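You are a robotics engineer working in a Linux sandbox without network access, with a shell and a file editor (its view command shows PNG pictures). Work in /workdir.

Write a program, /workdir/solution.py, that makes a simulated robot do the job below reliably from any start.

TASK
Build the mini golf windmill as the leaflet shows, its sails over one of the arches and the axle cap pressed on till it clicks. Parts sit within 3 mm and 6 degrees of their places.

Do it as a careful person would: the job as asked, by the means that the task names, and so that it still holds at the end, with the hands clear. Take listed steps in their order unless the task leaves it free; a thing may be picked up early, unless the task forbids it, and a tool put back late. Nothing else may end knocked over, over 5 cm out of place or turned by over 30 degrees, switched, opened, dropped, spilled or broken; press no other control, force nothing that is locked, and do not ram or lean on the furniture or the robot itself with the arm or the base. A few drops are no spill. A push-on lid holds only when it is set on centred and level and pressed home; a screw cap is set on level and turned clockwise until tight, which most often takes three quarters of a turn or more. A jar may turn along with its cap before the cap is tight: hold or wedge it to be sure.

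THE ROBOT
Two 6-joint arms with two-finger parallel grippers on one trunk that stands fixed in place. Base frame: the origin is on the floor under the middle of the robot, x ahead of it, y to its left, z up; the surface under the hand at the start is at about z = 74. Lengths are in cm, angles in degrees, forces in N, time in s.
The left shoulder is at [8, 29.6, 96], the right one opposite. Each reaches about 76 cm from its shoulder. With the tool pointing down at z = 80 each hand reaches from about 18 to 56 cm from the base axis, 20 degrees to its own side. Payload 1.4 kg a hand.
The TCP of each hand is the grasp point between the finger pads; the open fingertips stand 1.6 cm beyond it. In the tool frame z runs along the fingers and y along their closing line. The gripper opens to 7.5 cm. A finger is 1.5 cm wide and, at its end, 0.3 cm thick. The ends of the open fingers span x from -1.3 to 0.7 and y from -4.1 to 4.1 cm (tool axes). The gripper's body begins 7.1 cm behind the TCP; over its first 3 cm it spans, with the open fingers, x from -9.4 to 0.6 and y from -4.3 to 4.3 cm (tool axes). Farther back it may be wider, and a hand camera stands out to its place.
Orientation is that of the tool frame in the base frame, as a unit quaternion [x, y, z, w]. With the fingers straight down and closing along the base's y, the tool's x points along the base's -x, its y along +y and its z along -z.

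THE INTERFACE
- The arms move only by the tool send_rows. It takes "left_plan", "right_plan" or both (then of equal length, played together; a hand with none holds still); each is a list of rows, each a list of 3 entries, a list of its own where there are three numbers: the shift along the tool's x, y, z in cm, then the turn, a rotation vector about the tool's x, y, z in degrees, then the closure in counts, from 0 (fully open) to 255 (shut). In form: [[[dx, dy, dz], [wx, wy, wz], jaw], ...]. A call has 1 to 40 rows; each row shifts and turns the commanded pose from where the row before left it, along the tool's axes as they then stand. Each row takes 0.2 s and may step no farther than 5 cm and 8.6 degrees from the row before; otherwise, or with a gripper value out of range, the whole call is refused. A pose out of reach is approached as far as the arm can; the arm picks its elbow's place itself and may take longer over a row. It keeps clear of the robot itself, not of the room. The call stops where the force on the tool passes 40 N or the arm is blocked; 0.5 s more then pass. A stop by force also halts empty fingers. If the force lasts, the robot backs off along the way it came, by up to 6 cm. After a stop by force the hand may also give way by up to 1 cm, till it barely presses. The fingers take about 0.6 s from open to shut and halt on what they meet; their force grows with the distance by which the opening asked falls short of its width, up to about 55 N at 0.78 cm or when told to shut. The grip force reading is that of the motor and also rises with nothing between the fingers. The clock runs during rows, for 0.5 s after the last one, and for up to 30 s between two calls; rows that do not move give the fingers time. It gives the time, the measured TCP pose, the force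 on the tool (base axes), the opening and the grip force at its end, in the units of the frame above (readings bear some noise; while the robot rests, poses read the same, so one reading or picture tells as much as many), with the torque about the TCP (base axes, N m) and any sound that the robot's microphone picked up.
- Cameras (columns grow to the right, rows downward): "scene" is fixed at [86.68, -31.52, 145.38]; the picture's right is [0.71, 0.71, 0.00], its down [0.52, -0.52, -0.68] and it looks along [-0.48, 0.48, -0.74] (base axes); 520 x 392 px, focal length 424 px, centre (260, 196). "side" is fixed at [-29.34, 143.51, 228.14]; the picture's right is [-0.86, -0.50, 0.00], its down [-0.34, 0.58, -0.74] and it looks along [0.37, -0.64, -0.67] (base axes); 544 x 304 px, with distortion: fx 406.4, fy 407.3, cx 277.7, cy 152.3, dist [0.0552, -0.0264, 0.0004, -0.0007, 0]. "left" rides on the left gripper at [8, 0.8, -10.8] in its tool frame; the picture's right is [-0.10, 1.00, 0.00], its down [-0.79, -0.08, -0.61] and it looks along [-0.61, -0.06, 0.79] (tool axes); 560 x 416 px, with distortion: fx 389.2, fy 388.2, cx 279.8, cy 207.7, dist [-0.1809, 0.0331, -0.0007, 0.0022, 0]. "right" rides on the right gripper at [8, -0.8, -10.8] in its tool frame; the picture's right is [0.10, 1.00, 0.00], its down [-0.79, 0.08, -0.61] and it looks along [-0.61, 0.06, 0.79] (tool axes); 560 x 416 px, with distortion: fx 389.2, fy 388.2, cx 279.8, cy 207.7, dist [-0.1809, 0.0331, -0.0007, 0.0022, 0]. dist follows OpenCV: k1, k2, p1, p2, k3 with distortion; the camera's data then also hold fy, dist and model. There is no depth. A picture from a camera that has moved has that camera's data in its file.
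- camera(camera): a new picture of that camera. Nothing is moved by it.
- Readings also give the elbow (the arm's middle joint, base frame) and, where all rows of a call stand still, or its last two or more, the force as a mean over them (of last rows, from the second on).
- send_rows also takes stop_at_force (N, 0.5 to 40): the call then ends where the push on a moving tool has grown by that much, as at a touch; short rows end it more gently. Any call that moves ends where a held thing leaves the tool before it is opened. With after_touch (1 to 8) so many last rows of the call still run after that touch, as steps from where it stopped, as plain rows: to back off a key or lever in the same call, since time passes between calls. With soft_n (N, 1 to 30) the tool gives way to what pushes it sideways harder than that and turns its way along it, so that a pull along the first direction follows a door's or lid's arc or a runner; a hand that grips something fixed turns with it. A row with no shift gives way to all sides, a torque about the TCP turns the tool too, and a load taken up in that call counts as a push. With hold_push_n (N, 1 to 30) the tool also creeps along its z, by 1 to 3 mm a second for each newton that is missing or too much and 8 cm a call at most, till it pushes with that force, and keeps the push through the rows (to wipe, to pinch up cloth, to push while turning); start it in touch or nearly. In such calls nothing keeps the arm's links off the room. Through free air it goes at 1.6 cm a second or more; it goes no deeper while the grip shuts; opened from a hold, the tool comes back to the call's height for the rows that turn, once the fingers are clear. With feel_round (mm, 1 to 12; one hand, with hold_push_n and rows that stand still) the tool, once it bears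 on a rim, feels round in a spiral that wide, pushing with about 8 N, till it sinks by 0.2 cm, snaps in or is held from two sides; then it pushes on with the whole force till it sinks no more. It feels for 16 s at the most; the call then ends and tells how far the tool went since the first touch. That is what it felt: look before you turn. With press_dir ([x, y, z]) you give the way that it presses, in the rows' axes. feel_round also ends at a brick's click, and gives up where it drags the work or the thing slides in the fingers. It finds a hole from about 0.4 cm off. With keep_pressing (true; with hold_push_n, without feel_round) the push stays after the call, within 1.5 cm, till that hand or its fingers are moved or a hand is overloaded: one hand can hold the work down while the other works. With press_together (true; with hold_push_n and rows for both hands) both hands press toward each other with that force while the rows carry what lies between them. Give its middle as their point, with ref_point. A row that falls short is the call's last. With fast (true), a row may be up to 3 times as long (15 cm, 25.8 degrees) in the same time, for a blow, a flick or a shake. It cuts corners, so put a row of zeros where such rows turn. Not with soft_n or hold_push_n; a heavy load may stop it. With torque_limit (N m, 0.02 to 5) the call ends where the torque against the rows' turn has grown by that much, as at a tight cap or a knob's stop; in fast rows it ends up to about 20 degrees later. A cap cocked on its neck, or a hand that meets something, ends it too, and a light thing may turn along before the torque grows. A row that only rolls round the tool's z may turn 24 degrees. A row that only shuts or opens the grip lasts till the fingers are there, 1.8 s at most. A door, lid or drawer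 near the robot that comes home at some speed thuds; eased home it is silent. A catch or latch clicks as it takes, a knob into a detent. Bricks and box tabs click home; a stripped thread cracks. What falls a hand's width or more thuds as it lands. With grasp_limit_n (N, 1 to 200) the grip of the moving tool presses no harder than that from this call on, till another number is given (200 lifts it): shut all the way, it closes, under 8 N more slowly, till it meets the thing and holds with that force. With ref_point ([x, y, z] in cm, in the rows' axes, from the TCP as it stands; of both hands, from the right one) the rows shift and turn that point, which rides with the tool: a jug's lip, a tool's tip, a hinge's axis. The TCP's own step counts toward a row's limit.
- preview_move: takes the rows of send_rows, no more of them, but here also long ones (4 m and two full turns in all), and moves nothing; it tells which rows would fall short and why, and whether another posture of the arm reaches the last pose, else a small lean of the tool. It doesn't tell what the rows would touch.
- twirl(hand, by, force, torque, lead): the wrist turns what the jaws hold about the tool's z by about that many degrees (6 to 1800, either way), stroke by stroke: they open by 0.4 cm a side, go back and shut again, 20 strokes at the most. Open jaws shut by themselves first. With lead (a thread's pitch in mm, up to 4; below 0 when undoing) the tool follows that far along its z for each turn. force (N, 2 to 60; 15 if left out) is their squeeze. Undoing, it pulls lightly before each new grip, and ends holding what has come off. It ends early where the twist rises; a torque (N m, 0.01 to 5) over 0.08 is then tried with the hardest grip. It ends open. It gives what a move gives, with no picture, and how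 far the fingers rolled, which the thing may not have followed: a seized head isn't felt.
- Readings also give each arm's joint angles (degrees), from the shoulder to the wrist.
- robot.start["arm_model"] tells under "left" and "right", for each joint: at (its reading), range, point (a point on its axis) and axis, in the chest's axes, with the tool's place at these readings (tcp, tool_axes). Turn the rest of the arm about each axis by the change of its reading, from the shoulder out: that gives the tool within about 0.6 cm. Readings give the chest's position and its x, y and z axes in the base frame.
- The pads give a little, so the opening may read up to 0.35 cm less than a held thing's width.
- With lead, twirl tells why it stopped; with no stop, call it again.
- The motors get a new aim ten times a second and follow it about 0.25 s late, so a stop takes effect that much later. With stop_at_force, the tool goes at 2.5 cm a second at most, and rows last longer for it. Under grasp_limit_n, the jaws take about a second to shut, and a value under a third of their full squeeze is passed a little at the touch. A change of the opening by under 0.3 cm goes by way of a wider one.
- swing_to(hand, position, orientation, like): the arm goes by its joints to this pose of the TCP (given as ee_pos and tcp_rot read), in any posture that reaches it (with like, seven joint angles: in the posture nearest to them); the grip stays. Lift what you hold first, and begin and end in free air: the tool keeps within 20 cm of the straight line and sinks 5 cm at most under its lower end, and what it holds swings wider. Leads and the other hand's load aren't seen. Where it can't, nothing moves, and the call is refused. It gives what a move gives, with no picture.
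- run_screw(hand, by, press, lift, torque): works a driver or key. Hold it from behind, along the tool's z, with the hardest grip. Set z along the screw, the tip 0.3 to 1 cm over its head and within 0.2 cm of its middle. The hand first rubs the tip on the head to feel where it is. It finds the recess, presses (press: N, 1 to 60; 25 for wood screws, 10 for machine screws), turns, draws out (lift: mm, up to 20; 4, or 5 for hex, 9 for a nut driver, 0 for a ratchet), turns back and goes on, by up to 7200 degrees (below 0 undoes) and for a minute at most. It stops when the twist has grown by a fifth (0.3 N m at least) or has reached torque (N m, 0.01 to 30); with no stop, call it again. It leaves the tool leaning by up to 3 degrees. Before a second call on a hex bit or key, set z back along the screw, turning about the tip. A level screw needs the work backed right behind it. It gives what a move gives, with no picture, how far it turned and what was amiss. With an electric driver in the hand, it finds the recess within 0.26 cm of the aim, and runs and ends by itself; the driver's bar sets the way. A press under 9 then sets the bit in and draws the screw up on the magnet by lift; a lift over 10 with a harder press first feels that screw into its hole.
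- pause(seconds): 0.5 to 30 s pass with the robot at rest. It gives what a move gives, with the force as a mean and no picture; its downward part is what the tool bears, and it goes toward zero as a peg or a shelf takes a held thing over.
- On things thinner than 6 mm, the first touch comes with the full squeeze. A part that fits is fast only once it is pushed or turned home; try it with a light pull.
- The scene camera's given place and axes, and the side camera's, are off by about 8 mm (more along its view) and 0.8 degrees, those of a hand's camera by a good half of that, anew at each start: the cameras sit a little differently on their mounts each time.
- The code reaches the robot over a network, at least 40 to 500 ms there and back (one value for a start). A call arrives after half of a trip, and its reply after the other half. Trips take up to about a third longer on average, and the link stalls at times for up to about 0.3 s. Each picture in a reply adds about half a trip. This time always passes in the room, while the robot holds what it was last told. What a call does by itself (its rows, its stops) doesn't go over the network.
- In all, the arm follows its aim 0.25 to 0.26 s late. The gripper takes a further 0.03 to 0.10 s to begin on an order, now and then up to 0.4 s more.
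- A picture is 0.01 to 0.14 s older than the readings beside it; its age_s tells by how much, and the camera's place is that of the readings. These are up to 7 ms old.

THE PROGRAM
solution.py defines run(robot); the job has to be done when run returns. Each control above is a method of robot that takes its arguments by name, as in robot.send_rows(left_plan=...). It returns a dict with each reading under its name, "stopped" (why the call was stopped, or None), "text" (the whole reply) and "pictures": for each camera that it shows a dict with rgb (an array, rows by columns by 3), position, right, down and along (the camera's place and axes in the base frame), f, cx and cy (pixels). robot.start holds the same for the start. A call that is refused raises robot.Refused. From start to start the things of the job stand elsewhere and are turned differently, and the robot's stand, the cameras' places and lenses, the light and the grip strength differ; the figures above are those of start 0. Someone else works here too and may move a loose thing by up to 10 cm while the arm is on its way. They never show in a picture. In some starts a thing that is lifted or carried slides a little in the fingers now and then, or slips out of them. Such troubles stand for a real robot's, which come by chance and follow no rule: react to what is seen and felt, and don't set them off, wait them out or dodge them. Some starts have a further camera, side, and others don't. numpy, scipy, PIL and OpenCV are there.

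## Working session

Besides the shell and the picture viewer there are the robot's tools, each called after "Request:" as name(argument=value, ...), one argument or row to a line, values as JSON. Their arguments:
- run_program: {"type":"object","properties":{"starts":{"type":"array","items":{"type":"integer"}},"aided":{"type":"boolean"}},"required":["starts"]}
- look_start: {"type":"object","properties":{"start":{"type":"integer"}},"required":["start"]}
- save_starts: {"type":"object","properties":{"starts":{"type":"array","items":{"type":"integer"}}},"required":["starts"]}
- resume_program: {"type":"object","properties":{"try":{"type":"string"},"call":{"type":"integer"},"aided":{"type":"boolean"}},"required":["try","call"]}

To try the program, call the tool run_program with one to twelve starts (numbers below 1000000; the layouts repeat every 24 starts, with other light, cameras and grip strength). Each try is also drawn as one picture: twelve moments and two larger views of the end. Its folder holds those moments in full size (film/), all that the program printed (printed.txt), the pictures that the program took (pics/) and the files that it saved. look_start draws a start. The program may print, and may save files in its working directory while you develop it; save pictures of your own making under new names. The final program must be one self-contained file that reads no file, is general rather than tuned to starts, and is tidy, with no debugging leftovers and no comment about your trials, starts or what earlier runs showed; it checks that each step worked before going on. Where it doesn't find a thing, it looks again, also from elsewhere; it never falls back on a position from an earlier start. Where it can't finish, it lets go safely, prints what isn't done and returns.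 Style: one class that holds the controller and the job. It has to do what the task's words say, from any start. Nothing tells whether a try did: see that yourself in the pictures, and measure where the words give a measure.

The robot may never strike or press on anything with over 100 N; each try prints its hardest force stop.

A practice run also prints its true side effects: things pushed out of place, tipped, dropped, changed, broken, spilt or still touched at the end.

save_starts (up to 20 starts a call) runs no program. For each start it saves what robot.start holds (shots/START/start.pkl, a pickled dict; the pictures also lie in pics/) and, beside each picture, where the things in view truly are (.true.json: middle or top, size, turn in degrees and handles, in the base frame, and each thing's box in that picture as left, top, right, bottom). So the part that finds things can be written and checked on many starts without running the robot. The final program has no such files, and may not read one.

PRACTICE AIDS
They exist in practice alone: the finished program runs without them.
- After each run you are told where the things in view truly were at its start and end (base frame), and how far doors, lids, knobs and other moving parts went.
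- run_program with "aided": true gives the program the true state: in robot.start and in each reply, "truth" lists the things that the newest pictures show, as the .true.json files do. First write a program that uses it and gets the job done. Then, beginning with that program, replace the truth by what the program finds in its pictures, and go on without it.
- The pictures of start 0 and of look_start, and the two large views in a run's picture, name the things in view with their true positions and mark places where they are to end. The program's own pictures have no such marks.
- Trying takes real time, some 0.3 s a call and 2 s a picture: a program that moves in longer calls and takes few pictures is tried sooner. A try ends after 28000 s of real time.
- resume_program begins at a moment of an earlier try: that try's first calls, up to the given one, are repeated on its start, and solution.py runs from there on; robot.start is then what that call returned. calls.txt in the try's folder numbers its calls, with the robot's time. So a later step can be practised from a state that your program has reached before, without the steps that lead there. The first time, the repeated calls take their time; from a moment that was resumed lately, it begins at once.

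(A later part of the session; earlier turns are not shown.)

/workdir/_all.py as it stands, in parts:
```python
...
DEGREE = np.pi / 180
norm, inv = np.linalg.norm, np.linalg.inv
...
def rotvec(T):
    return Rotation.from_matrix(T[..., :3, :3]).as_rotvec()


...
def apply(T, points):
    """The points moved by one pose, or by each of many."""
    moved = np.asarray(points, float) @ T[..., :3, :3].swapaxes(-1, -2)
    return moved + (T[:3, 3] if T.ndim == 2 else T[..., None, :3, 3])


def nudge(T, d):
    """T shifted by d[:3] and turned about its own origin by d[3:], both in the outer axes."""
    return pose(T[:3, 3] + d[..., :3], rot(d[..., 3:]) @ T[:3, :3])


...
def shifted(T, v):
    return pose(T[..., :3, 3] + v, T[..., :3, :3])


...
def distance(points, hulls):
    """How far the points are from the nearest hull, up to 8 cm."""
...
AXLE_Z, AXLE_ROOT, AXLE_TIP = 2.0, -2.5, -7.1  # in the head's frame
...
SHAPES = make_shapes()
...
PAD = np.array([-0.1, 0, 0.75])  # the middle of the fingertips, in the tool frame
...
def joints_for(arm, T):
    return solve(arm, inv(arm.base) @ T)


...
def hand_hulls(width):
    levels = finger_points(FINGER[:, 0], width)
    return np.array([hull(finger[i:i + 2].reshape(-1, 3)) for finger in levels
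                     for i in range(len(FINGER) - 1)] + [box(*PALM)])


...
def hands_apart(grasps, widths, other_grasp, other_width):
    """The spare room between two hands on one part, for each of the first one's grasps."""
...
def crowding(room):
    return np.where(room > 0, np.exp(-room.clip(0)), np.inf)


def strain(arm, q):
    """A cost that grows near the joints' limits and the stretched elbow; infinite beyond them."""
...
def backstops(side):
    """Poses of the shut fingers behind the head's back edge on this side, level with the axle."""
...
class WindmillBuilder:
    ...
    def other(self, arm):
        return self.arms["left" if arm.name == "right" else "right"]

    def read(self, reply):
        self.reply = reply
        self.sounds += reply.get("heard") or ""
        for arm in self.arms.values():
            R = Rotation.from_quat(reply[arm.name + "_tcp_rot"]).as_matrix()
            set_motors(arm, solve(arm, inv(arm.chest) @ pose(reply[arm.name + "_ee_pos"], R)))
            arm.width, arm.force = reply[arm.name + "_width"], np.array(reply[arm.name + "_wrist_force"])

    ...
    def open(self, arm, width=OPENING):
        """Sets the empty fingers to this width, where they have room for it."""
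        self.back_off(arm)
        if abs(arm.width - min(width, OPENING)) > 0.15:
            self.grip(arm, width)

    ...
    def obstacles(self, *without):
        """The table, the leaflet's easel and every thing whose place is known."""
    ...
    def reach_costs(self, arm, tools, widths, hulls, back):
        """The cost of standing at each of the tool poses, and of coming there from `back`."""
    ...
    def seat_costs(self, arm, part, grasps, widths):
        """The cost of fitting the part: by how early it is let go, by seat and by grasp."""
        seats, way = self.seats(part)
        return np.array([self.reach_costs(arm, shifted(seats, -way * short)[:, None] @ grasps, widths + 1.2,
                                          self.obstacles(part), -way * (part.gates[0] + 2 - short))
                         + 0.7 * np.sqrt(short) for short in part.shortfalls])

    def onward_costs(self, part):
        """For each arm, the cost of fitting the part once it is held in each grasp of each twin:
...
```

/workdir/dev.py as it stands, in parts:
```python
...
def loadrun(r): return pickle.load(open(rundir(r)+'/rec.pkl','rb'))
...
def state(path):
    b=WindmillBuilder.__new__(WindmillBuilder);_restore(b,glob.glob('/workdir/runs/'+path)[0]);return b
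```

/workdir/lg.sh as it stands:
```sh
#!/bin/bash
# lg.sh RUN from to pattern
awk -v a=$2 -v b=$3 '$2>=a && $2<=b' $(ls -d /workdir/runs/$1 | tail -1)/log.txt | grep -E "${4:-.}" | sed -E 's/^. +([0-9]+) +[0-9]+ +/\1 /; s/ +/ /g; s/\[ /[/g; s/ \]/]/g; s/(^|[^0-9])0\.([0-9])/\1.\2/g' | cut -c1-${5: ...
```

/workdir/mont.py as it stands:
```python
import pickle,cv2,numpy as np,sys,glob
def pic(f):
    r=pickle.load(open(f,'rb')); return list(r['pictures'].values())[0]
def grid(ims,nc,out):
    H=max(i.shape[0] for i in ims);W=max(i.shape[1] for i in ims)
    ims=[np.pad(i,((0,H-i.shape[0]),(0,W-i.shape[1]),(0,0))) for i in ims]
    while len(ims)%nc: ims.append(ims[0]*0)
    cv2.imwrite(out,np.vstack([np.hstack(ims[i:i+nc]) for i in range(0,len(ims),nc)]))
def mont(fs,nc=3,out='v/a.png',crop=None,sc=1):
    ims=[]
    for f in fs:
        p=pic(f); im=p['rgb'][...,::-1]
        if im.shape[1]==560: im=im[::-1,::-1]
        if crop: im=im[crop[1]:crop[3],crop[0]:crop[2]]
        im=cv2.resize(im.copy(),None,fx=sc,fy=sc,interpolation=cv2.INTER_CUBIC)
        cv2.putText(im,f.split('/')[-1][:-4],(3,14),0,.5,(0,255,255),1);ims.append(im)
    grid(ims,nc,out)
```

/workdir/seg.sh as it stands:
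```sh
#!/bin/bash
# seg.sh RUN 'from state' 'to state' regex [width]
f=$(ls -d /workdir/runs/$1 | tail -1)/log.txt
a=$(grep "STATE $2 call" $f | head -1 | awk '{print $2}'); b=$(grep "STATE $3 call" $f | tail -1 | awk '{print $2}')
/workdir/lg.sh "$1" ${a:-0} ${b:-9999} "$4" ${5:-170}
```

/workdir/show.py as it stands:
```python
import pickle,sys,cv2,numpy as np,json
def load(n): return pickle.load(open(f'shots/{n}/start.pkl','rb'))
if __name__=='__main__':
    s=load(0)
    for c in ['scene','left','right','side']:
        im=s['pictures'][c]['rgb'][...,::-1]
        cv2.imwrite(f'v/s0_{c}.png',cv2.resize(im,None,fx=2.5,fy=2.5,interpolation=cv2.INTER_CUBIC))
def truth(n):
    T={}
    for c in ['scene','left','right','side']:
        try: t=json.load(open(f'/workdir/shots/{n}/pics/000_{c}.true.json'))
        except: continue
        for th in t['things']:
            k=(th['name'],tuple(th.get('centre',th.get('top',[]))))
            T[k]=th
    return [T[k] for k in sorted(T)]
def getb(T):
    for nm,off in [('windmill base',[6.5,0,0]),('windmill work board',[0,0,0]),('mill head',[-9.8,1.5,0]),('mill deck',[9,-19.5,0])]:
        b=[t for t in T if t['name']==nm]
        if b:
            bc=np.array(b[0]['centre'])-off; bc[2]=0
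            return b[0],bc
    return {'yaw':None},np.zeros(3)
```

View /workdir/v/a.png

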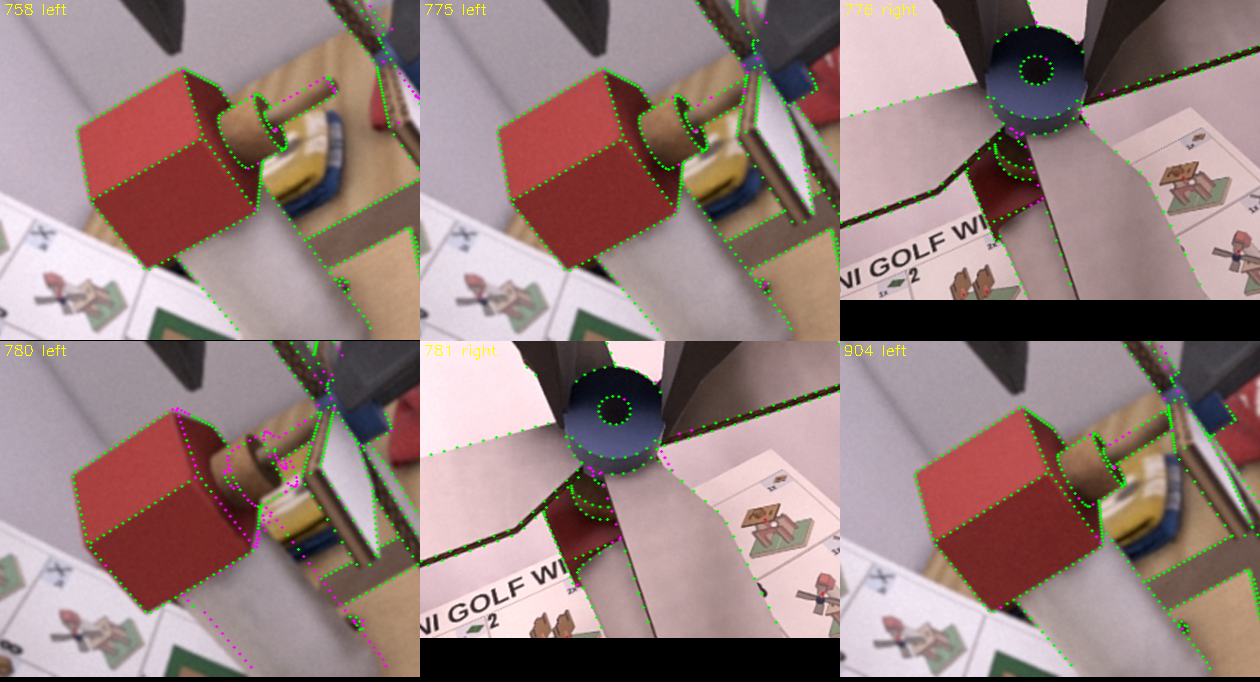

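```bash
cd /workdir; cat > t16.py <<'EOF'
exec(open('dev.py').read())
R=loadrun(sys.argv[1]);last=None
for v in R[1]:
    if int(sys.argv[2])<=v[0]<=int(sys.argv[3]):
        B=v[5]
        if last is not None and (B['head']==last).all(): continue
        last=B['head'];print(v[0],v[1][0],B['head'][:3,3],np.degrees(rotvec(B['head'])).round(1),'tip',apply(B['head'],[AXLE_TIP,0,2]),'tubetop',apply(B['tube'],4.5*Z),'deck',B['deck'][:3,3])
EOF
python3 t16.py 023_start52 570 815
```

```text
570 l [ 6.79  0.08 19.58] [-0.3  0.1 -0.5] tip [-0.31  0.15 21.59] tubetop [ 6.71  0.06 19.54] deck [6.67 0.   9.97]
576 l [ 6.78  0.04 19.56] [-0.4  0.1 -0.6] tip [-0.32  0.12 21.56] tubetop [ 6.72  0.05 19.54] deck [ 6.67 -0.01  9.97]
584 s [ 6.76  0.   19.55] [-0.4  0.  -0.4] tip [-0.34  0.07 21.55] tubetop [ 6.72  0.05 19.54] deck [6.66 0.05 9.94]
590 l [ 6.79  0.04 19.56] [-0.5  0.1 -0.7] tip [-0.31  0.14 21.57] tubetop [ 6.7   0.03 19.52] deck [6.63 0.05 9.94]
625 s [ 6.75 -0.01 19.53] [-0.4 -0.1 -0. ] tip [-0.35  0.01 21.51] tubetop [ 6.68  0.04 19.52] deck [6.61 0.06 9.96]
630 l [ 6.8   0.03 19.54] [-0.1 -0.1 -0.3] tip [-0.3   0.08 21.52] tubetop [ 6.66  0.04 19.52] deck [6.6  0.04 9.92]
686 l [ 6.79 -0.01 19.56] [-0.2 -0.5 -0.2] tip [-0.33  0.03 21.5 ] tubetop [ 6.72 -0.03 19.55] deck [ 6.66 -0.02  9.92]
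695 l [ 6.83 -0.04 19.54] [-0.2 -0.5 -0.1] tip [-0.29 -0.03 21.47] tubetop [ 6.77 -0.07 19.53] deck [ 6.67 -0.03  9.91]
705 l [ 6.83 -0.04 19.54] [-0.2 -0.5 -0. ] tip [-0.29 -0.03 21.47] tubetop [ 6.77 -0.07 19.53] deck [ 6.67 -0.06  9.87]
710 l [ 6.82 -0.03 19.54] [-0.3 -0.5 -0.1] tip [-0.3  -0.01 21.47] tubetop [ 6.77 -0.06 19.52] deck [ 6.68 -0.06  9.86]
715 l [ 6.84 -0.06 19.52] [-0.2 -0.5  0.1] tip [-0.28 -0.07 21.46] tubetop [ 6.78 -0.08 19.51] deck [ 6.68 -0.06  9.85]
726 l [ 6.88 -0.04 19.53] [-0.1 -0.2 -0.1] tip [-0.22 -0.02 21.5 ] tubetop [ 6.81 -0.07 19.49] deck [ 6.68 -0.07  9.84]
731 l [ 6.82 -0.06 19.53] [-0.1 -0.2  1.3] tip [-0.28 -0.22 21.51] tubetop [ 6.79 -0.08 19.51] deck [ 6.7  -0.05  9.85]
758 l [ 6.87 -0.11 19.49] [ 0.5 -0.4  2.2] tip [-0.24 -0.41 21.44] tubetop [ 6.77 -0.09 19.51] deck [ 6.7  -0.06  9.86]
765 l [ 6.88 -0.12 19.48] [ 0.3 -0.4  2.1] tip [-0.23 -0.4  21.44] tubetop [ 6.8  -0.13 19.5 ] deck [ 6.71 -0.07  9.86]
775 l [ 6.88 -0.13 19.48] [ 0.4 -0.4  2.2] tip [-0.22 -0.42 21.44] tubetop [ 6.81 -0.12 19.5 ] deck [ 6.7  -0.07  9.86]
780 l [ 7.5  -0.17 19.6 ] [0.6 1.5 4.4] tip [ 0.48 -0.73 21.79] tubetop [ 6.81 -0.12 19.5 ] deck [ 6.69 -0.1   9.92]
788 l [ 6.92 -0.14 19.48] [ 0.8 -0.4  3.2] tip [-0.18 -0.56 21.43] tubetop [ 6.79 -0.04 19.51] deck [ 6.71 -0.08  9.89]
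791 l [ 6.85 -0.   19.51] [ 0.6 -0.5  3.6] tip [-0.26 -0.47 21.45] tubetop [ 6.79 -0.07 19.52] deck [ 6.71 -0.08  9.88]
800 l [ 6.83 -0.03 19.5 ] [ 0.7 -0.2  3. ] tip [-0.27 -0.43 21.47] tubetop [ 6.79 -0.08 19.47] deck [ 6.71 -0.08  9.87]
806 l [ 6.83 -0.05 19.5 ] [ 0.7 -0.1  2.8] tip [-0.26 -0.43 21.48] tubetop [ 6.8  -0.09 19.47] deck [ 6.71 -0.09  9.87]
812 l [ 7.3  -0.06 19.58] [0.7 0.8 1.6] tip [ 0.23 -0.28 21.68] tubetop [ 6.81 -0.14 19.48] deck [ 6.67 -0.11  9.93]
```

```bash
cd /workdir; for r in 52 55; do ./seg.sh 023_start$r 'sails done' 'cap done' 'measure|TROUBLE|SOUND|squeeze|touch|sits' | sed 's/measure cap//; s/slid.*on/on/' | tail -17; echo; done;  ./seg.sh 023_start59 'sails done' 'cap done' 'measure|SOUND|squeeze|sits' | sed 's/measure cap//; s/slid.*on/on/' | tail -19 | sed -n '1,3p;13,19p'; python3 t16.py 023_start52 915 1100 | cut -c1-70
```

```text
924 sits sails .95/387 [.14 .09 .71] 
951  .89/57 .91/79 [-3.08 -.18 -.17 .23 -1.08 5.77] on [6.73 .07 19.5] 
959  .91/59 .95/88 [-1.65 -.26 .07 .08 -.38 2.29] on [6.7 .15 19.49] 
967  .90/57 .96/86 [-1.21 -.24 -.02 .05 -.19 2.52] on [6.72 .16 19.5] 
972  .93/58 .99/84 [-.41 -0. .04 .12 -.59 1.35] on [6.73 .16 19.5] 
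972 touch head right 1.3171095699231927 [.34 .93 -.17]
987 squeeze 4 [-5.5 2.6 .9] [7.4 1.6 -.8] [-1.2 -.88 21.65] [10.09 -1.91 20.91]
988 squeeze 7 [-4.3 .9 .2] [8.4 .5 -.5] [-1.16 -.85 21.66] [10.04 -1.89 20.92]
989 squeeze 10 [-5.7 .9 -.7] [2.9 -.7 -1.7] [-1.09 -.78 21.61] [10.04 -1.77 21.]
990 squeeze 13 [-9.2 1.6 -.1] [9.8 .3 -.7] [-1.04 -.81 21.56] [10. -1.72 20.95]
991 squeeze 16 [-7.4 -.1 .3] [5.9 -.9 -1.1] [-1.01 -.69 21.57] [10.02 -1.63 21.01]
992 SOUND heard: snap
992 squeeze 19 [-11.8 1.6 .3] [13.6 0. .5] [-.94 -.6 21.58] [9.96 -1.54 20.98]
993 squeeze 9.5 [-4.9 1. 2.7] [6.3 .4 -1.3] [-1.01 -.72 21.55] [10.08 -1.68 21.06]
994 squeeze 0 [-.1 -.4 1.6] [-3.3 -1.1 -1.1] [-1.1 -.93 21.64] [10.29 -2.07 21.02]
1001 sits cap .98/54 [-.03 .08 1.22] 

776  .90/55 .69/82 [-1.16 -.06 .08 .02 -.54 .27] on [6.72 .1 19.56] 
782  .95/55 .68/82 [-1.67 -.16 -.25 -0. .12 1.28] on [6.69 .11 19.58] 
790  .90/54 .66/83 [-1.36 .08 -0. 0. -.15 1.09] on [6.69 .13 19.57] 
798  .90/54 .66/82 [-1.18 -.02 .02 .01 -.26 .74] on [6.7 .12 19.57] 
803  .93/54 .64/76 [-.43 -.06 .02 .01 -.46 0.] on [6.74 .11 19.58] 
803 touch head left .41555963984381694 [.17 -.97 -.17]
819 squeeze 4 [-4.4 -2.3 .3] [7.4 -1.9 .3] [-1.06 -.17 21.69] [9.67 2.59 21.15]
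820 squeeze 7 [-5.5 -3.1 -.2] [3.8 1.4 -1.9] [-1.05 -.19 21.66] [9.66 2.49 21.14]
821 squeeze 10 [-6.7 -3.4 0.] [2.5 1.2 -2.3] [-1.02 -.21 21.62] [9.61 2.31 21.36]
822 squeeze 13 [-7.7 -1. .2] [9.2 .4 .2] [-.97 -.28 21.61] [9.55 2.24 21.34]
823 squeeze 16 [-9.2 -3.5 -.2] [7.4 1.8 -1.4] [-.97 -.3 21.56] [9.48 2.13 21.43]
824 squeeze 19 [-8.4 -2. .5] [6.5 3.3 -.9] [-.93 -.36 21.56] [9.46 1.97 21.52]
825 SOUND heard: snap
825 squeeze 22 [-11.7 -4.5 .3] [12.5 1.7 .6] [-.9 -.4 21.59] [9.36 1.89 21.46]
826 squeeze 11.0 [-4.6 .6 1.6] [1.1 1.7 -1.5] [-.95 -.42 21.53] [9.57 2.14 21.51]
827 squeeze 0 [-1.4 -3.1 1.1] [-2.5 .2 -.9] [-1.07 -.17 21.56] [9.9 2.65 21.56]
834 sits cap 1.00/43 [-.03 .08 .98] 

1021  .71/48 .66/83 [-1.2 -.21 -.44 .25 -3.71 1.39] on [7.33 .28 19.56] 
1028  .85/46 .42/87 [-2.04 -.03 0. .01 -.9 -.69] on [7.33 .28 19.56] 
1031  .88/45 .76/84 [-1.22 .35 .31 -.1 1.79 -1.15] on [6.65 -.01 19.52] 
1083 squeeze 19 [-10.4 2.9 1.1] [13.1 -3.5 4.] [-.57 .35 21.5] [9.62 -2.11 21.49]
1084 SOUND heard: snap
1084 squeeze 22 [-12.6 5.8 1.7] [10.1 -4.9 2.1] [-.49 .42 21.45] [9.54 -1.99 21.53]
1085 squeeze 11.0 [-8. 2.5 .4] [2.8 -.7 0.] [-.69 .28 21.44] [9.62 -2.1 21.69]
1086 SOUND heard: pop
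1086 squeeze 0 [-.9 0. 1.2] [3.2 -1.2 1.3] [-.99 .19 21.32] [9.67 -2.37 21.7]
1093 sits cap 1.00/31 [.21 .04 2.26] 
918 l [ 6.88 -0.02 19.52] [0.3 0.7 7.9] tip [-0.12 -1.01 21.6 ] tubeto
923 l [ 6.82 -0.02 19.52] [0.4 0.2 8.5] tip [-0.19 -1.09 21.54] tubeto
950 l [ 6.73  0.07 19.5 ] [-0.7  0.6  8.7] tip [-0.27 -0.98 21.58] tub
958 l [ 6.7   0.15 19.49] [0.1 0.5 9.3] tip [-0.29 -1.   21.55] tubeto
966 l [ 6.72  0.16 19.5 ] [0.2 0.5 9.3] tip [-0.27 -1.   21.56] tubeto
971 l [ 6.73  0.16 19.5 ] [0.7 0.8 9.8] tip [-0.24 -1.07 21.59] tubeto
977 l [ 6.76  0.14 19.55] [0.7 0.1 9.7] tip [-0.24 -1.08 21.55] tubeto
1000 l [ 6.75  0.17 19.58] [ 0.5 -0.1 10.1] tip [-0.24 -1.1  21.56] tu
```

```bash
cd /workdir; ./lg.sh 023_start59 1040 1095 'measure|SOUND|squeeze|sits|creep|touch' 150| sed 's/measure cap//; s/slid.*on/on/' | tail -34; python3 - <<'EOF'
exec(open('/workdir/dev.py').read())
for r,a,b in(('023_start59',1076,1089),('023_start55',817,830)):
    R=loadrun(r)
    for i in range(a,b):
        k,kw,rep=R[0][i];print(i,rep.get('heard',''),[ (rep[s+'_ee_pos'],rep[s+'_width']) for s in('left','right')])
EOF
```

```text
1050 creep [-.04 .01 .05 .14 -3.7 .54] lag [-.06 -.03 .18 -.25 .17 -.11] [.5 -1.5 -2.3]
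1053  .90/45 .70/83 [-1.24 -.16 -.08 -.18 4.05 -.54] on [6.72 .14 19.45] 
1053 creep [.84 .08 .12 .18 -4.05 .54] lag [-.05 -.02 .16 -.25 .17 -.11] [.3 -.6 -2.]
1054 creep [.68 .02 .07 .08 -3.29 .64] lag [.23 -.03 .16 -.3 -.71 .23] [-.4 .6 1.6]
1055 creep [.29 .12 -.02 .5 -2.45 .59] lag [.29 .1 .1 .21 -.63 .31] [-.3 .5 1.3]
1056 creep [-.05 -.06 .06 .15 -2.31 .44] lag [.24 -.03 .16 -.13 -.48 .19] [-1.6 1.6 .9]
1059  .90/45 .68/84 [-.31 -.2 .06 -.05 2.4 1.45] on [6.69 .13 19.46] 
1059 touch head right .28097966260211926 [.13 .75 -.64]
1065 creep [-2.03 .12 .09 .7 .28 .05] lag [.14 .16 -.01 .66 .23 -.14] [-4.4 -.9 -.3]
1066 creep [-1.69 .09 .33 .64 -.22 0.] lag [-.04 .22 .28 .9 -.25 -.05] [5. .4 .5]
1067 creep [-1.17 .08 .22 .43 -.21 .01] lag [.04 .28 .36 .98 -.58 .05] [4.2 -.7 1.3]
1068 creep [-.89 -.04 .06 .26 .24 0.] lag [.02 .22 .33 1.01 -.39 .15] [4.3 -.5 .6]
1069 creep [-.61 -.03 .01 .07 .22 -.27] lag [.04 .21 .32 .83 -.45 -.15] [4.1 -.7 1.1]
1070 creep [-.38 -.05 -.08 -.04 .59 -.3] lag [.02 .17 .24 .72 -.08 -.18] [4.4 -.7 .8]
1071 creep [-.38 -.03 -.04 -.09 1.14 -.15] lag [-.25 .16 .23 .66 .54 -.05] [5.3 -.6 .6]
1072 creep [-.37 0. -.08 -.22 1.69 -.17] lag [-.49 .18 .17 .53 1.14 -.09] [5.4 .4 .9]
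1073 creep [-.33 -.04 -.13 -.26 2.31 -.16] lag [-.7 .14 .06 .48 1.82 -.06] [7. -.3 0.]
1074 creep [-.24 -.04 -.2 -.35 2.9 -.27] lag [-.87 .11 -.09 .37 2.52 -.18] [.6 -.1 -.4]
1075 creep [-.21 -.04 -.11 -.35 2.9 -.27] lag [-1.08 .09 -.13 .35 2.68 -.21] [7.8 -.8 1.]
1075 creep [.12 .2 -.06 .05 -2.26 -1.04] lag [.26 .07 .16 -.28 -.46 .4] [-2.7 1. .6]
1076 creep [.08 .18 -.04 .05 -2.26 -1.04] lag [.35 .11 .16 -.24 -.44 .43] [-3.7 1.9 .5]
1077 creep [.04 .15 -.02 -.02 -2.37 -.9] lag [.39 .14 .17 -.27 -.55 .6] [-3.3 .5 .9]
1078 squeeze 4 [-6. 2.2 .6] [3.5 -1.2 -.8] [-.89 .05 21.58] [9.79 -2.35 21.44]
1079 squeeze 7 [-6. 1.6 .9] [8.5 -2.5 1.5] [-.86 .09 21.58] [9.68 -2.29 21.46]
1080 squeeze 10 [-7.7 .8 .2] [9.5 -2.1 1.2] [-.75 .17 21.56] [9.7 -2.18 21.45]
1081 squeeze 13 [-9.9 3.1 .1] [10.3 -1.5 2.5] [-.68 .21 21.52] [9.68 -2.19 21.46]
1082 squeeze 16 [-10.1 2.1 1.3] [8.3 -3.2 1.8] [-.66 .24 21.51] [9.65 -2.15 21.45]
1083 squeeze 19 [-10.4 2.9 1.1] [13.1 -3.5 4.] [-.57 .35 21.5] [9.62 -2.11 21.49]
1084 SOUND heard: snap
1084 squeeze 22 [-12.6 5.8 1.7] [10.1 -4.9 2.1] [-.49 .42 21.45] [9.54 -1.99 21.53]
1085 squeeze 11.0 [-8. 2.5 .4] [2.8 -.7 0.] [-.69 .28 21.44] [9.62 -2.1 21.69]
1086 SOUND heard: pop
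1086 squeeze 0 [-.9 0. 1.2] [3.2 -1.2 1.3] [-.99 .19 21.32] [9.67 -2.37 21.7]
1093 sits cap 1.00/31 [.21 .04 2.26] 
1076  [([37.67, -11.43, 96.58], 2.71), ([48.61, -13.41, 95.27], 0.0)]
1077  [([37.72, -11.4, 96.56], 2.71), ([48.65, -13.41, 95.28], 0.0)]
1078  [([37.82, -11.39, 96.52], 2.71), ([48.61, -13.38, 95.21], 0.0)]
1079  [([37.85, -11.35, 96.52], 2.71), ([48.5, -13.32, 95.23], 0.0)]
1080  [([37.96, -11.27, 96.49], 2.71), ([48.52, -13.21, 95.22], 0.0)]
1081  [([38.03, -11.23, 96.45], 2.71), ([48.5, -13.22, 95.23], 0.0)]
1082  [([38.05, -11.2, 96.44], 2.71), ([48.47, -13.18, 95.22], 0.0)]
1083  [([38.14, -11.09, 96.43], 2.71), ([48.44, -13.14, 95.26], 0.0)]
1084 snap [([38.22, -11.02, 96.38], 2.71), ([48.37, -13.02, 95.3], 0.0)]
1085  [([38.02, -11.16, 96.37], 2.71), ([48.45, -13.13, 95.46], 0.0)]
1086 pop [([37.72, -11.26, 96.26], 2.71), ([48.49, -13.4, 95.47], 0.0)]
1087  [([37.69, -11.28, 96.27], 2.71), ([48.47, -13.43, 95.45], 0.0)]
1088  [([37.65, -11.34, 96.27], 2.71), ([51.1, -13.25, 95.29], 0.0)]
817  [([58.72, -3.66, 95.63], 0.0), ([48.2, -6.07, 95.44], 2.69)]
818  [([58.76, -3.65, 95.64], 0.0), ([48.35, -6.05, 95.53], 2.69)]
819  [([58.69, -3.79, 95.66], 0.0), ([48.39, -6.09, 95.48], 2.69)]
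820  [([58.68, -3.89, 95.66], 0.0), ([48.4, -6.11, 95.45], 2.69)]
821  [([58.63, -4.07, 95.88], 0.0), ([48.43, -6.13, 95.41], 2.69)]
822  [([58.57, -4.14, 95.86], 0.0), ([48.48, -6.2, 95.4], 2.69)]
823  [([58.5, -4.25, 95.95], 0.0), ([48.48, -6.22, 95.35], 2.69)]
824  [([58.48, -4.41, 96.04], 0.0), ([48.52, -6.28, 95.35], 2.69)]
825 snap [([58.38, -4.49, 95.99], 0.0), ([48.55, -6.32, 95.38], 2.69)]
826  [([58.59, -4.24, 96.03], 0.0), ([48.5, -6.34, 95.32], 2.69)]
827  [([58.92, -3.72, 96.07], 0.0), ([48.38, -6.09, 95.35], 2.69)]
828  [([58.94, -3.74, 96.13], 0.0), ([48.38, -6.12, 95.38], 2.69)]
829  [([60.94, -3.61, 96.56], 0.0), ([48.38, -6.12, 95.38], 2.69)]
```

```bash
cd /workdir; python3 - <<'EOF'
exec(open('/workdir/dev.py').read())
P=SHAPES['head'].points
for T,w,c in backstops(-1):
    s=np.arange(-.5,1,.02);d=[distance(P,hand_hulls(0)@inv(shifted(T,X*k))).min() for k in s]
    print(T[:3,2],T[:3,0],c,'contact at %.2f'%s[np.flatnonzero(np.array(d)<0.01).max()])
EOF
for r in 52 55 49; do ./seg.sh 023_start$r 'sails done' 'cap done' 'creep|squeeze 4' | grep -B8 'squeeze 4 ' | cut -c1-110; done
```

```text
[-0.    0.77 -0.64] [0.   0.64 0.77] 0.05 contact at 0.18
[-0.    0.77 -0.64] [ 0.   -0.64 -0.77] 0.05 contact at 0.18
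[-0.    0.87 -0.5 ] [0.   0.5  0.87] 0.05 contact at 0.18
[-0.    0.87 -0.5 ] [ 0.   -0.5  -0.87] 0.05 contact at 0.18
[ 0.    0.94 -0.34] [0.   0.34 0.94] 0.05 contact at 0.18
[ 0.    0.94 -0.34] [ 0.   -0.34 -0.94] 0.05 contact at 0.18
[-0.    0.98 -0.17] [0.   0.17 0.98] 0.05 contact at 0.16
[ 0.    0.98 -0.17] [ 0.   -0.17 -0.98] 0.05 contact at 0.18
[ 0.  1. -0.] [0. 0. 1.] 0.05 contact at 0.02
[ 0.  1. -0.] [ 0. -0. -1.] 0.05 contact at 0.02
[-0.    0.98  0.17] [ 0.   -0.17  0.98] 0.05 contact at 0.18
[0.   0.98 0.17] [ 0.    0.17 -0.98] 0.05 contact at 0.18
[ 0.13  0.75 -0.64] [0.11 0.63 0.77] 0.05 contact at 0.18
[ 0.13  0.75 -0.64] [-0.11 -0.63 -0.77] 0.05 contact at 0.18
[ 0.15  0.85 -0.5 ] [0.09 0.49 0.87] 0.05 contact at 0.18
[ 0.15  0.85 -0.5 ] [-0.09 -0.49 -0.87] 0.05 contact at 0.18
[ 0.16  0.93 -0.34] [0.06 0.34 0.94] 0.05 contact at 0.18
[ 0.16  0.93 -0.34] [-0.06 -0.34 -0.94] 0.05 contact at 0.18
[ 0.17  0.97 -0.17] [0.03 0.17 0.98] 0.05 contact at 0.18
[ 0.17  0.97 -0.17] [-0.03 -0.17 -0.98] 0.05 contact at 0.18
[ 0.17  0.98 -0.  ] [0. 0. 1.] 0.05 contact at 0.04
[ 0.17  0.98 -0.  ] [ 0. -0. -1.] 0.05 contact at 0.04
[0.17 0.97 0.17] [-0.03 -0.17  0.98] 0.05 contact at 0.18
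[0.17 0.97 0.17] [ 0.03  0.17 -0.98] 0.05 contact at 0.18
[ 0.3   0.81 -0.5 ] [0.17 0.47 0.87] 0.15 contact at 0.18
[ 0.3   0.81 -0.5 ] [-0.17 -0.47 -0.87] 0.15 contact at 0.18
[ 0.32  0.88 -0.34] [0.12 0.32 0.94] 0.15 contact at 0.18
[ 0.32  0.88 -0.34] [-0.12 -0.32 -0.94] 0.15 contact at 0.18
[ 0.34  0.93 -0.17] [0.06 0.16 0.98] 0.15 contact at 0.18
[ 0.34  0.93 -0.17] [-0.06 -0.16 -0.98] 0.15 contact at 0.18
[ 0.34  0.94 -0.  ] [0. 0. 1.] 0.15 contact at 0.04
[ 0.34  0.94 -0.  ] [-0. -0. -1.] 0.15 contact at 0.04
[0.34 0.93 0.17] [-0.06 -0.16  0.98] 0.15 contact at 0.18
[0.34 0.93 0.17] [ 0.06  0.16 -0.98] 0.15 contact at 0.18
980 creep [-1.17 -.19 .76 .27 -.83 .35] lag [-.07 .08 .6 .57 -.6 .69] [6.7 1.9 -1.5]
981 creep [-.87 -.08 .76 .21 -1.02 .09] lag [-.07 .11 .6 .61 -1.11 .54] [4.8 1.6 -.5]
982 creep [-.62 .01 .84 .26 -1.09 -.08] lag [-.07 .14 .67 .63 -1.35 .3] [6. 1.7 -1.1]
983 creep [-.18 .05 .87 .05 -.85 -.11] lag [.12 .1 .62 .33 -1.04 .16] [5.3 2.6 -.1]
984 creep [-.1 0. .57 -.17 -.1 -.23] lag [.01 .02 .3 .11 -.26 .04] [5.4 2.2 -1.5]
985 creep [-.02 0. .5 -.06 -.11 -.23] lag [-.01 0. .39 .26 -.41 .04] [4.8 1. -1.3]
985 creep [.23 -.05 -.01 0. -.02 -1.57] lag [.04 -.12 -.15 .65 .28 -.42] [-.2 -.2 .4]
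986 creep [.08 -.07 .02 .05 -.08 -1.65] lag [.11 -.13 -.13 .7 .21 -.51] [-1.8 1.6 1.6]
987 squeeze 4 [-5.5 2.6 .9] [7.4 1.6 -.8] [-1.2 -.88 21.65] [10.09 -1.91 20.91]
812 creep [-.8 -.12 .65 -.02 -.3 .1] lag [.15 -.04 .56 -.17 -.66 .62] [5.6 -2. -.4]
813 creep [-.63 -.17 .53 -.04 -.18 .1] lag [.07 -.11 .49 -.21 -.59 .6] [6.8 -.7 -.7]
814 creep [-.34 -.09 .48 -.04 -.19 .23] lag [.11 -.06 .53 -.24 -.71 .7] [5.6 -1.2 -.4]
815 creep [-.09 -.11 .45 .06 -.07 .24] lag [.1 -.11 .56 -.17 -.64 .7] [5.3 -2. -.4]
816 creep [-.02 -.06 .38 .05 .06 .14] lag [.08 -.07 .52 -.2 -.54 .59] [4.3 -1.8 -.9]
816 creep [.24 .06 -.01 -.01 .39 -.26] lag [-.02 .06 -.16 -.52 .55 .35] [-1.7 -1.1 0.]
817 creep [.11 .05 .01 -.08 .4 -.17] lag [.09 .07 -.15 -.59 .56 .45] [-2.9 -2.2 .6]
818 creep [-.04 .03 -.08 -.16 .49 -.1] lag [.05 .07 -.24 -.68 .66 .54] [-4. -2.1 0.]
819 squeeze 4 [-4.4 -2.3 .3] [7.4 -1.9 .3] [-1.06 -.17 21.69] [9.67 2.59 21.15]
856 creep [-.19 .02 -.03 -.11 1.25 .05] lag [-.51 .01 .11 .39 .84 .3] [5.6 -.2 1.8]
857 creep [-.1 0. -.08 -.3 1.65 -.04] lag [-.61 -.01 .04 .2 1.26 .26] [6. -.1 .9]
858 creep [-.08 -.01 -.08 -.29 1.86 -.12] lag [-.69 -.02 -.01 .19 1.54 .19] [5. 0. 1.7]
859 creep [-.04 0. -.07 -.41 2.11 -.09] lag [-.73 -.02 -.05 .07 1.86 .22] [6. 0. 1.4]
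859 creep [.23 -.02 .17 -.73 5.57 2.77] lag [0. .08 -.13 -.02 .2 .08] [-2.5 1.1 .6]
860 creep [.1 -.01 .22 -.74 5.41 2.83] lag [.1 .11 -.03 -.09 .02 .13] [-4.1 4.3 .5]
861 creep [.08 .02 .21 -.74 5.41 2.83] lag [.18 .15 .03 -.16 -.02 .13] [-4. 2.6 .2]
862 creep [.06 .03 .24 -.55 5.32 3.1] lag [.25 .17 .12 -.06 -.15 .41] [-4.2 1.3 .7]
863 squeeze 4 [-3.2 -.8 2.5] [2.9 -.3 1.1] [-.84 -.52 21.52] [9.92 -2.12 21.57]
```

```bash
cd /workdir; ./seg.sh 023_start62 'sails done' 'cap done' 'plan|creep|confirm|TROUBLE|send|SOUND' 150 | sed -n '8,42p'; ./seg.sh 023_start48 'second plain wall done' 'cap done' 'plan|gripped|TROUBLE' | head -5;  ./lg.sh 023_start52 0 700 'detect spacer' 250
```

```text
717 plan cap left .48 = .37 + .12 best .37 .11 [0. 0. .78] [-.34 0. -.94]
717 plan cap right .70 = .55 + .16 best .42 .13 [0. 0. .78] [-.34 0. -.94]
718 send left 2 lag [-.15 .07 -.06 .22 .62 .34] F [1.1 -.1 .3] w 4.84 None
720 send left 9 lag [-.13 .11 .03 -.68 -.8 -1.28] F [-1.3 1.2 1.1] w 4.84 None
722 confirm cap 1.00/36 [-17.66 8.57 -.06] 
722 creep [.05 -.03 -2.08 -.75 -.47 .46] lag [.16 -.08 -.11 .16 -.51 .33] [-1.5 1.8 1.6]
723 send left 2 lag [.01 .21 .24 -.75 -.37 -.49] F [.3 1.2 1.8] w 4.84 None
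723 creep [-.02 .08 -1.72 -.39 -.13 .38] lag [.13 .01 -.26 .2 -.38 .44] [.3 1.2 1.8]
724 send left 2 lag [.11 .24 .37 -.88 -.25 -.56] F [.5 .1 1.8] w 4.84 None
724 creep [-.01 .06 -1.25 -.32 0. .36] lag [.12 .05 -.29 .15 -.27 .62] [.5 .1 1.8]
725 send left 2 lag [.2 .27 .26 -.87 -.15 -.54] F [-.7 .1 1.5] w 4.84 None
725 creep [.08 -.02 -.72 -.35 -.01 .25] lag [.19 .01 -.26 .01 -.26 .7] [-.7 .1 1.5]
726 send left 2 lag [.01 .28 .18 -.81 -.15 -.59] F [-1. .3 2.1] w 4.84 None
726 creep [-.03 -.09 -.2 -.18 .02 -.03] lag [.12 -.06 -.24 .03 -.26 .55] [-1. .3 2.1]
727 send left 1 lag [-.04 -.03 .25 -.76 -.2 -.56] F [-.3 .4 1.1] w 4.84 None
727 creep [-0. -.07 .13 -.26 -.13 -.01] lag [.12 -.09 -.12 -.07 -.43 .46] [-.3 .4 1.1]
729 confirm cap .97/45 [-17.52 8.6 -.13] 
729 creep [.1 .01 -.63 -.7 .56 1.03] lag [.11 -.08 -.1 .01 -.29 .44] [-.9 1.4 1.]
730 send left 1 lag [.07 .19 .03 -.43 .21 -.51] F [.4 -.2 1.4] w 4.84 None
730 creep [.01 -.03 -.36 -.58 .71 .66] lag [.08 -.11 -.09 -.16 .08 .57] [.4 -.2 1.4]
731 send left 1 lag [-.04 .29 .02 -.5 -.38 -.45] F [.8 1.7 7.1] w 4.84 None
731 creep [.05 .08 -.26 -.13 .32 .45] lag [.12 -.01 -.24 .28 -.31 .35] [.8 1.7 7.1]
732 send left 1 lag [-.17 .62 -.02 -.77 -.79 -.45] F [1.1 .4 7.8] w 4.84 None
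732 creep [.04 .07 -.24 .15 .03 .18] lag [.14 .03 -.47 .58 -.58 .18] [1.1 .4 7.8]
732 TROUBLE the fingers met something on their way to the cap
734 send left 4 lag [-.11 -.07 -.4 .84 -.41 -.43] F [-.6 .4 -2.5] w 4.84 None
735 send left 2 lag [-.05 .05 -.37 .47 -.39 -.29] F [1.6 -.2 -2.9] w 7.5 None
737 send left 7 lag [-.17 -.25 -.35 .86 -.7 -.63] F [.5 .2 -2.2] w 7.5 None
741 send left 11 lag [-.15 -.49 .23 -.56 -.54 .79] F [1.8 -2.1 1.7] w 7.5 None
745 send left 5 lag [.24 .12 .15 -.3 1.1 1.06] F [-1.9 .4 -.7] w 7.5 None
747 plan cap left .60 = .49 + .12 best .35 .11 [0. 0. .78] [-.34 0. -.94]
747 plan cap right .60 = .28 + .32 best .28 .13 [0. 0. .89] [-.17 0. -.98]
749 send left 14 lag [.36 -.03 -.2 .56 -.2 1.] F [2.1 .1 1.3] w 7.5 None
750 send right 2 lag [-.16 .45 -.3 .09 -.21 -.57] F [1.3 -.3 1.4] w 4.82 None
752 send right 24 lag [.24 .55 -.64 -.07 .19 .73] F [-1.4 -2.9 1.4] w 4.82 None
170 plan first arched wall left 7.64 = .07 + 7.57 best .06 3.88 [0. 4.5 3.] [0. 0. -1.]
170 plan first arched wall right inf = inf + inf best inf 3.25 [0. 0. 6.4] [0. -.93 .36]
190 gripped .58 28.2 [-.02 -.15 .03 1.42 -.35 -.65]
191 TROUBLE the first arched wall lies badly in the fingers
192 TROUBLE the first arched wall lies badly in the fingers
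47 detect spacer | [-15.8 -6. 1.] .42 .77/35 | [-3.2 25.1 3.4] .31 .37/39 | [11.3 -35.9 1.2] .29 .42/35 | [-3.2 20.4 3.7] .29 .30/58 | [-12. 15.1 2.5] .28 .44/54
47 detect spacer | [-4. 20.1 3.6] .56 .48/28 | [-15.3 -6.1 .9] .48 .64/35 | [-4.4 21.6 3.8] .47 .45/26 | [11.6 -35.6 .8] .45 .35/34 | [13.9 -36.2 1.3] .45 .40/35
622 detect spacer | [-15.8 -6. 1.] .43 .77/36 | [-7.5 .9 3.6] .36 .41/95 | [-11.5 14.9 3.2] .31 .40/72 | [-9.4 14.9 2.8] .28 .28/61 | [-3.7 25.2 3.4] .27 .32/72
622 detect spacer | [-15.2 -6.3 1.2] .47 .59/34 | [-11.4 14.6 3.4] .46 .40/65 | [13.4 2.5 3.6] .45 .00/10 | [5.1 -1.4 3.8] .44 .31/16 | [4.7 2. 3.5] .42 .17/37
662 detect spacer | [-15.5 -6.1 1.3] .40 .94/93
```

```bash
cd /workdir; cat > t17.py <<'EOF'
exec(open('dev.py').read())
self=b=state('023_start48/state_trouble_191.pkl');giver=b.arms['left'];part=giver.held
print([ (a.errors[0]/DEGREE) for a in b.arms.values()], giver.limits/DEGREE)
taker, grasps = self.other(giver), (part.twins[:, None] @ part.grasps).reshape(-1, 4, 4)
widths = np.tile(part.widths, len(part.twins))
for a in b.arms.values():
    d=self.seat_costs(a, part, part.grasps, part.widths);c=d.min((0,1))+part.costs
    for i in np.argsort(c)[:14]: print(a.name,'%.2f'%c[i],apply(part.grasps[i],PAD),part.grasps[i][:3,2],part.grasps[i][:3,0],d[:,:,i].min(1))
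cost = self.onward_costs(part)[taker.name].ravel();print(np.sort(cost)[:20])
room=hands_apart(grasps, widths, inv(giver.grip), giver.width)
i=np.argsort(cost)[:20];print(room[i])
cost += crowding(room);print(np.sort(cost)[:20])
EOF
python3 t17.py
```

```text
[array([-0.13, -0.71,  0.34, -3.78, -0.92,  2.37]), array([ 0.94, -0.29,  0.36, -2.32,  1.57,  0.31])] [[-173.  -88.    2.  -88.  -88. -118.]
 [ 148.  118.  175.   88.   88.  118.]]
left 3.93 [0.  4.9 6.7] [ 0.    0.95 -0.31] [ 0.   -0.31 -0.95] [ inf  inf 2.82]
left inf [0.  4.5 3. ] [-0.    0.64  0.77] [ 0.   -0.77  0.64] [inf inf inf]
left inf [0.  4.5 3. ] [-0.    0.64  0.77] [ 0.    0.77 -0.64] [inf inf inf]
left inf [0.  4.5 3. ] [-0.    0.5   0.87] [ 0.   -0.87  0.5 ] [inf inf inf]
left inf [0.  4.5 3. ] [-0.    0.5   0.87] [ 0.    0.87 -0.5 ] [inf inf inf]
left inf [0.  4.5 3. ] [0.   0.34 0.94] [ 0.   -0.94  0.34] [inf inf inf]
left inf [0.  4.5 3. ] [-0.    0.34  0.94] [ 0.    0.94 -0.34] [inf inf inf]
left inf [0.  4.5 3. ] [0.   0.17 0.98] [ 0.   -0.98  0.17] [inf inf inf]
left inf [0.  4.5 3. ] [-0.    0.17  0.98] [ 0.    0.98 -0.17] [inf inf inf]
left inf [0.  4.5 3. ] [-0.    0.98  0.17] [ 0.   -0.17  0.98] [inf inf inf]
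left inf [0.  4.5 3. ] [0.   0.98 0.17] [ 0.    0.17 -0.98] [inf inf inf]
left inf [0.  4.5 3. ] [0.   0.94 0.34] [ 0.   -0.34  0.94] [inf inf inf]
left inf [0.  4.5 3. ] [-0.    0.94  0.34] [ 0.    0.34 -0.94] [inf inf inf]
left inf [0.  4.5 3. ] [0.   0.87 0.5 ] [ 0.   -0.5   0.87] [inf inf inf]
right 3.10 [0.  2.2 6.9] [ 0.   -0.97 -0.26] [ 0.    0.26 -0.97] [ inf  inf 2.35]
right 3.13 [0.  4.9 6.7] [-0.   -0.93 -0.36] [ 0.    0.36 -0.93] [ inf 2.05 2.19]
right 3.19 [0.  4.9 6.7] [ 0.   -0.95 -0.31] [ 0.    0.31 -0.95] [ inf 2.39 2.07]
right 3.19 [0.  2.2 6.9] [ 0.   -0.95 -0.31] [ 0.    0.31 -0.95] [ inf  inf 2.48]
right 3.30 [0.  2.2 6.9] [-0.   -0.98 -0.21] [ 0.    0.21 -0.98] [ inf  inf 2.52]
right 3.48 [0.  2.2 6.9] [-0.    0.98 -0.21] [ 0.   -0.21 -0.98] [ inf  inf 2.71]
right 3.53 [0.  0.  6.9] [-0.    0.97 -0.26] [ 0.   -0.26 -0.97] [ inf  inf 2.88]
right 3.53 [0.  0.  6.9] [ 0.   -0.97 -0.26] [ 0.    0.26 -0.97] [ inf  inf 2.88]
right 3.55 [0.  4.9 6.7] [ 0.   -0.97 -0.26] [ 0.    0.26 -0.97] [inf inf 2.4]
right 3.60 [0.  0.  6.9] [-0.    0.98 -0.21] [ 0.   -0.21 -0.98] [ inf  inf 2.92]
right 3.60 [0.  0.  6.9] [-0.   -0.98 -0.21] [ 0.    0.21 -0.98] [ inf  inf 2.92]
right 3.75 [0.  2.2 6.9] [ 0.    0.99 -0.16] [ 0.   -0.16 -0.99] [ inf  inf 2.94]
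right 3.75 [0.  2.2 6.9] [-0.   -0.99 -0.16] [ 0.    0.16 -0.99] [ inf  inf 2.94]
right 4.14 [0.  2.2 6.9] [-0.   -1.   -0.05] [ 0.    0.05 -1.  ] [ inf  inf 3.28]
[3.1  3.1  3.13 3.13 3.19 3.19 3.19 3.19 3.3  3.3  3.48 3.48 3.53 3.53 3.53 3.53 3.55 3.55 3.6  3.6 ]
[ 4.87 -2.98 -2.92  6.8   6.8  -3.1  -3.02  4.91  4.84 -2.8   0.44 -2.83 -2.96  2.67  2.67 -2.96  6.8  -2.79  2.64 -2.82]
[3.1  3.14 3.19 3.2  3.3  3.55 3.6  3.6  3.67 3.67 3.76 4.13 4.15 4.42 8.99 9.   9.01 9.01 9.02 9.03]
```

```bash
cd /workdir; cat > t17.py <<'EOF'
exec(open('dev.py').read())
self=b=state('023_start48/state_trouble_191.pkl');giver=b.arms['left'];part=giver.held
seats,way=b.seats(part)
for a in b.arms.values():
  for top in (5.1,):
    d=np.array([self.reach_costs(a, shifted(seats, -way * short)[:, None] @ part.grasps, part.widths + 1.2,self.obstacles(part), -way * (top - short))+ 0.7 * np.sqrt(short) for short in part.shortfalls])
    c=d.min((0,1))+part.costs
    for i in np.argsort(c)[:9]:
        s=seats[d[:,:,i].min(0).argmin()]
        qs=[joints_for(a,nudge(shifted(s,Z*h),np.r_[0,0,0,0,-l*DEGREE,0])@part.grasps[i]) for h,l in((top,0),(9.5,6),(9.5,12))]
        print(a.name,'%.2f'%c[i],apply(part.grasps[i],PAD),part.grasps[i][1:3,2],d[:,:,i].min(1),(qs[0]/DEGREE).round(),strain(a,np.array(qs)))
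EOF
python3 t17.py
```

```text
left 3.45 [0.  2.2 6.9] [ 0.91 -0.41] [ inf 2.83 2.79] [-9. 73. 26. 63. 65. 69.] [1.43 0.62 0.36]
left 3.46 [0.  2.2 6.9] [ 0.93 -0.36] [ inf 3.13 2.77] [-9. 71. 33. 57. 68. 68.] [1.2  0.72 0.5 ]
left 3.57 [0.  4.9 6.7] [ 0.93 -0.36] [ inf  inf 2.49] [-11.  69.  37.  48.  67.  62.] [0.93 0.59 0.4 ]
left 3.57 [0.  4.9 6.7] [ 0.91 -0.41] [ inf  inf 2.52] [-12.  71.  31.  54.  64.  63.] [1.05 0.52 0.3 ]
left 3.79 [0.  2.2 6.9] [ 0.95 -0.31] [ inf  inf 3.07] [-8. 69. 38. 51. 71. 67.] [1.28 0.93 0.72]
left 3.79 [0.  4.9 6.7] [ 0.95 -0.31] [ inf  inf 2.68] [-11.  67.  43.  41.  70.  59.] [1.01 0.75 0.57]
left 4.25 [0.  0.  6.9] [ 0.93 -0.36] [ inf  inf 3.66] [-6. 74. 26. 66. 69. 74.] [ inf 0.87 0.59]
left 4.25 [0.  0.  6.9] [-0.93 -0.36] [ inf  inf 3.66] [-6. 74. 26. 66. 69. 74.] [ inf 0.87 0.59]
left 4.42 [0.  0.  6.4] [-0.93 -0.36] [ inf  inf 4.03] [-6. 74. 28. 65. 69. 74.] [1.62 0.85 0.59]
right 2.48 [0.  4.9 6.7] [-0.91 -0.41] [1.42 1.88 2.18] [ 21.  72.  30.  40. -58. -47.] [0.92 0.41 0.19]
right 2.88 [0.  4.9 6.7] [-0.93 -0.36] [ inf 1.8  1.94] [ 20.  69.  39.  31. -61. -44.] [0.64 0.37 0.21]
right 2.93 [0.  2.2 6.9] [-0.93 -0.36] [ inf 2.25 2.5 ] [ 23.  73.  31.  32. -59. -41.] [0.91 0.43 0.2 ]
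right 3.01 [0.  2.2 6.9] [-0.95 -0.31] [inf inf 2.3] [ 23.  70.  39.  22. -61. -37.] [0.64 0.38 0.22]
right 3.03 [0.  2.2 6.9] [-0.97 -0.26] [ inf  inf 2.29] [ 22.  68.  46.  12. -64. -33.] [0.57 0.4  0.26]
right 3.10 [0.  4.9 6.7] [-0.95 -0.31] [ inf 2.3  1.99] [ 20.  67.  45.  22. -63. -41.] [0.57 0.39 0.25]
right 3.27 [0.  2.2 6.9] [-0.98 -0.21] [ inf  inf 2.49] [ 22.  67.  51.   3. -65. -28.] [0.6  0.45 0.33]
right 3.38 [0.  2.2 6.9] [ 0.98 -0.21] [inf inf 2.6] [ 26.  74.  39.   4. -62. -24.] [0.68 0.42 0.27]
right 3.40 [0.  2.2 6.9] [ 0.97 -0.26] [ inf  inf 2.65] [ 26.  76.  31.  15. -60. -29.] [0.93 0.47 0.25]
```

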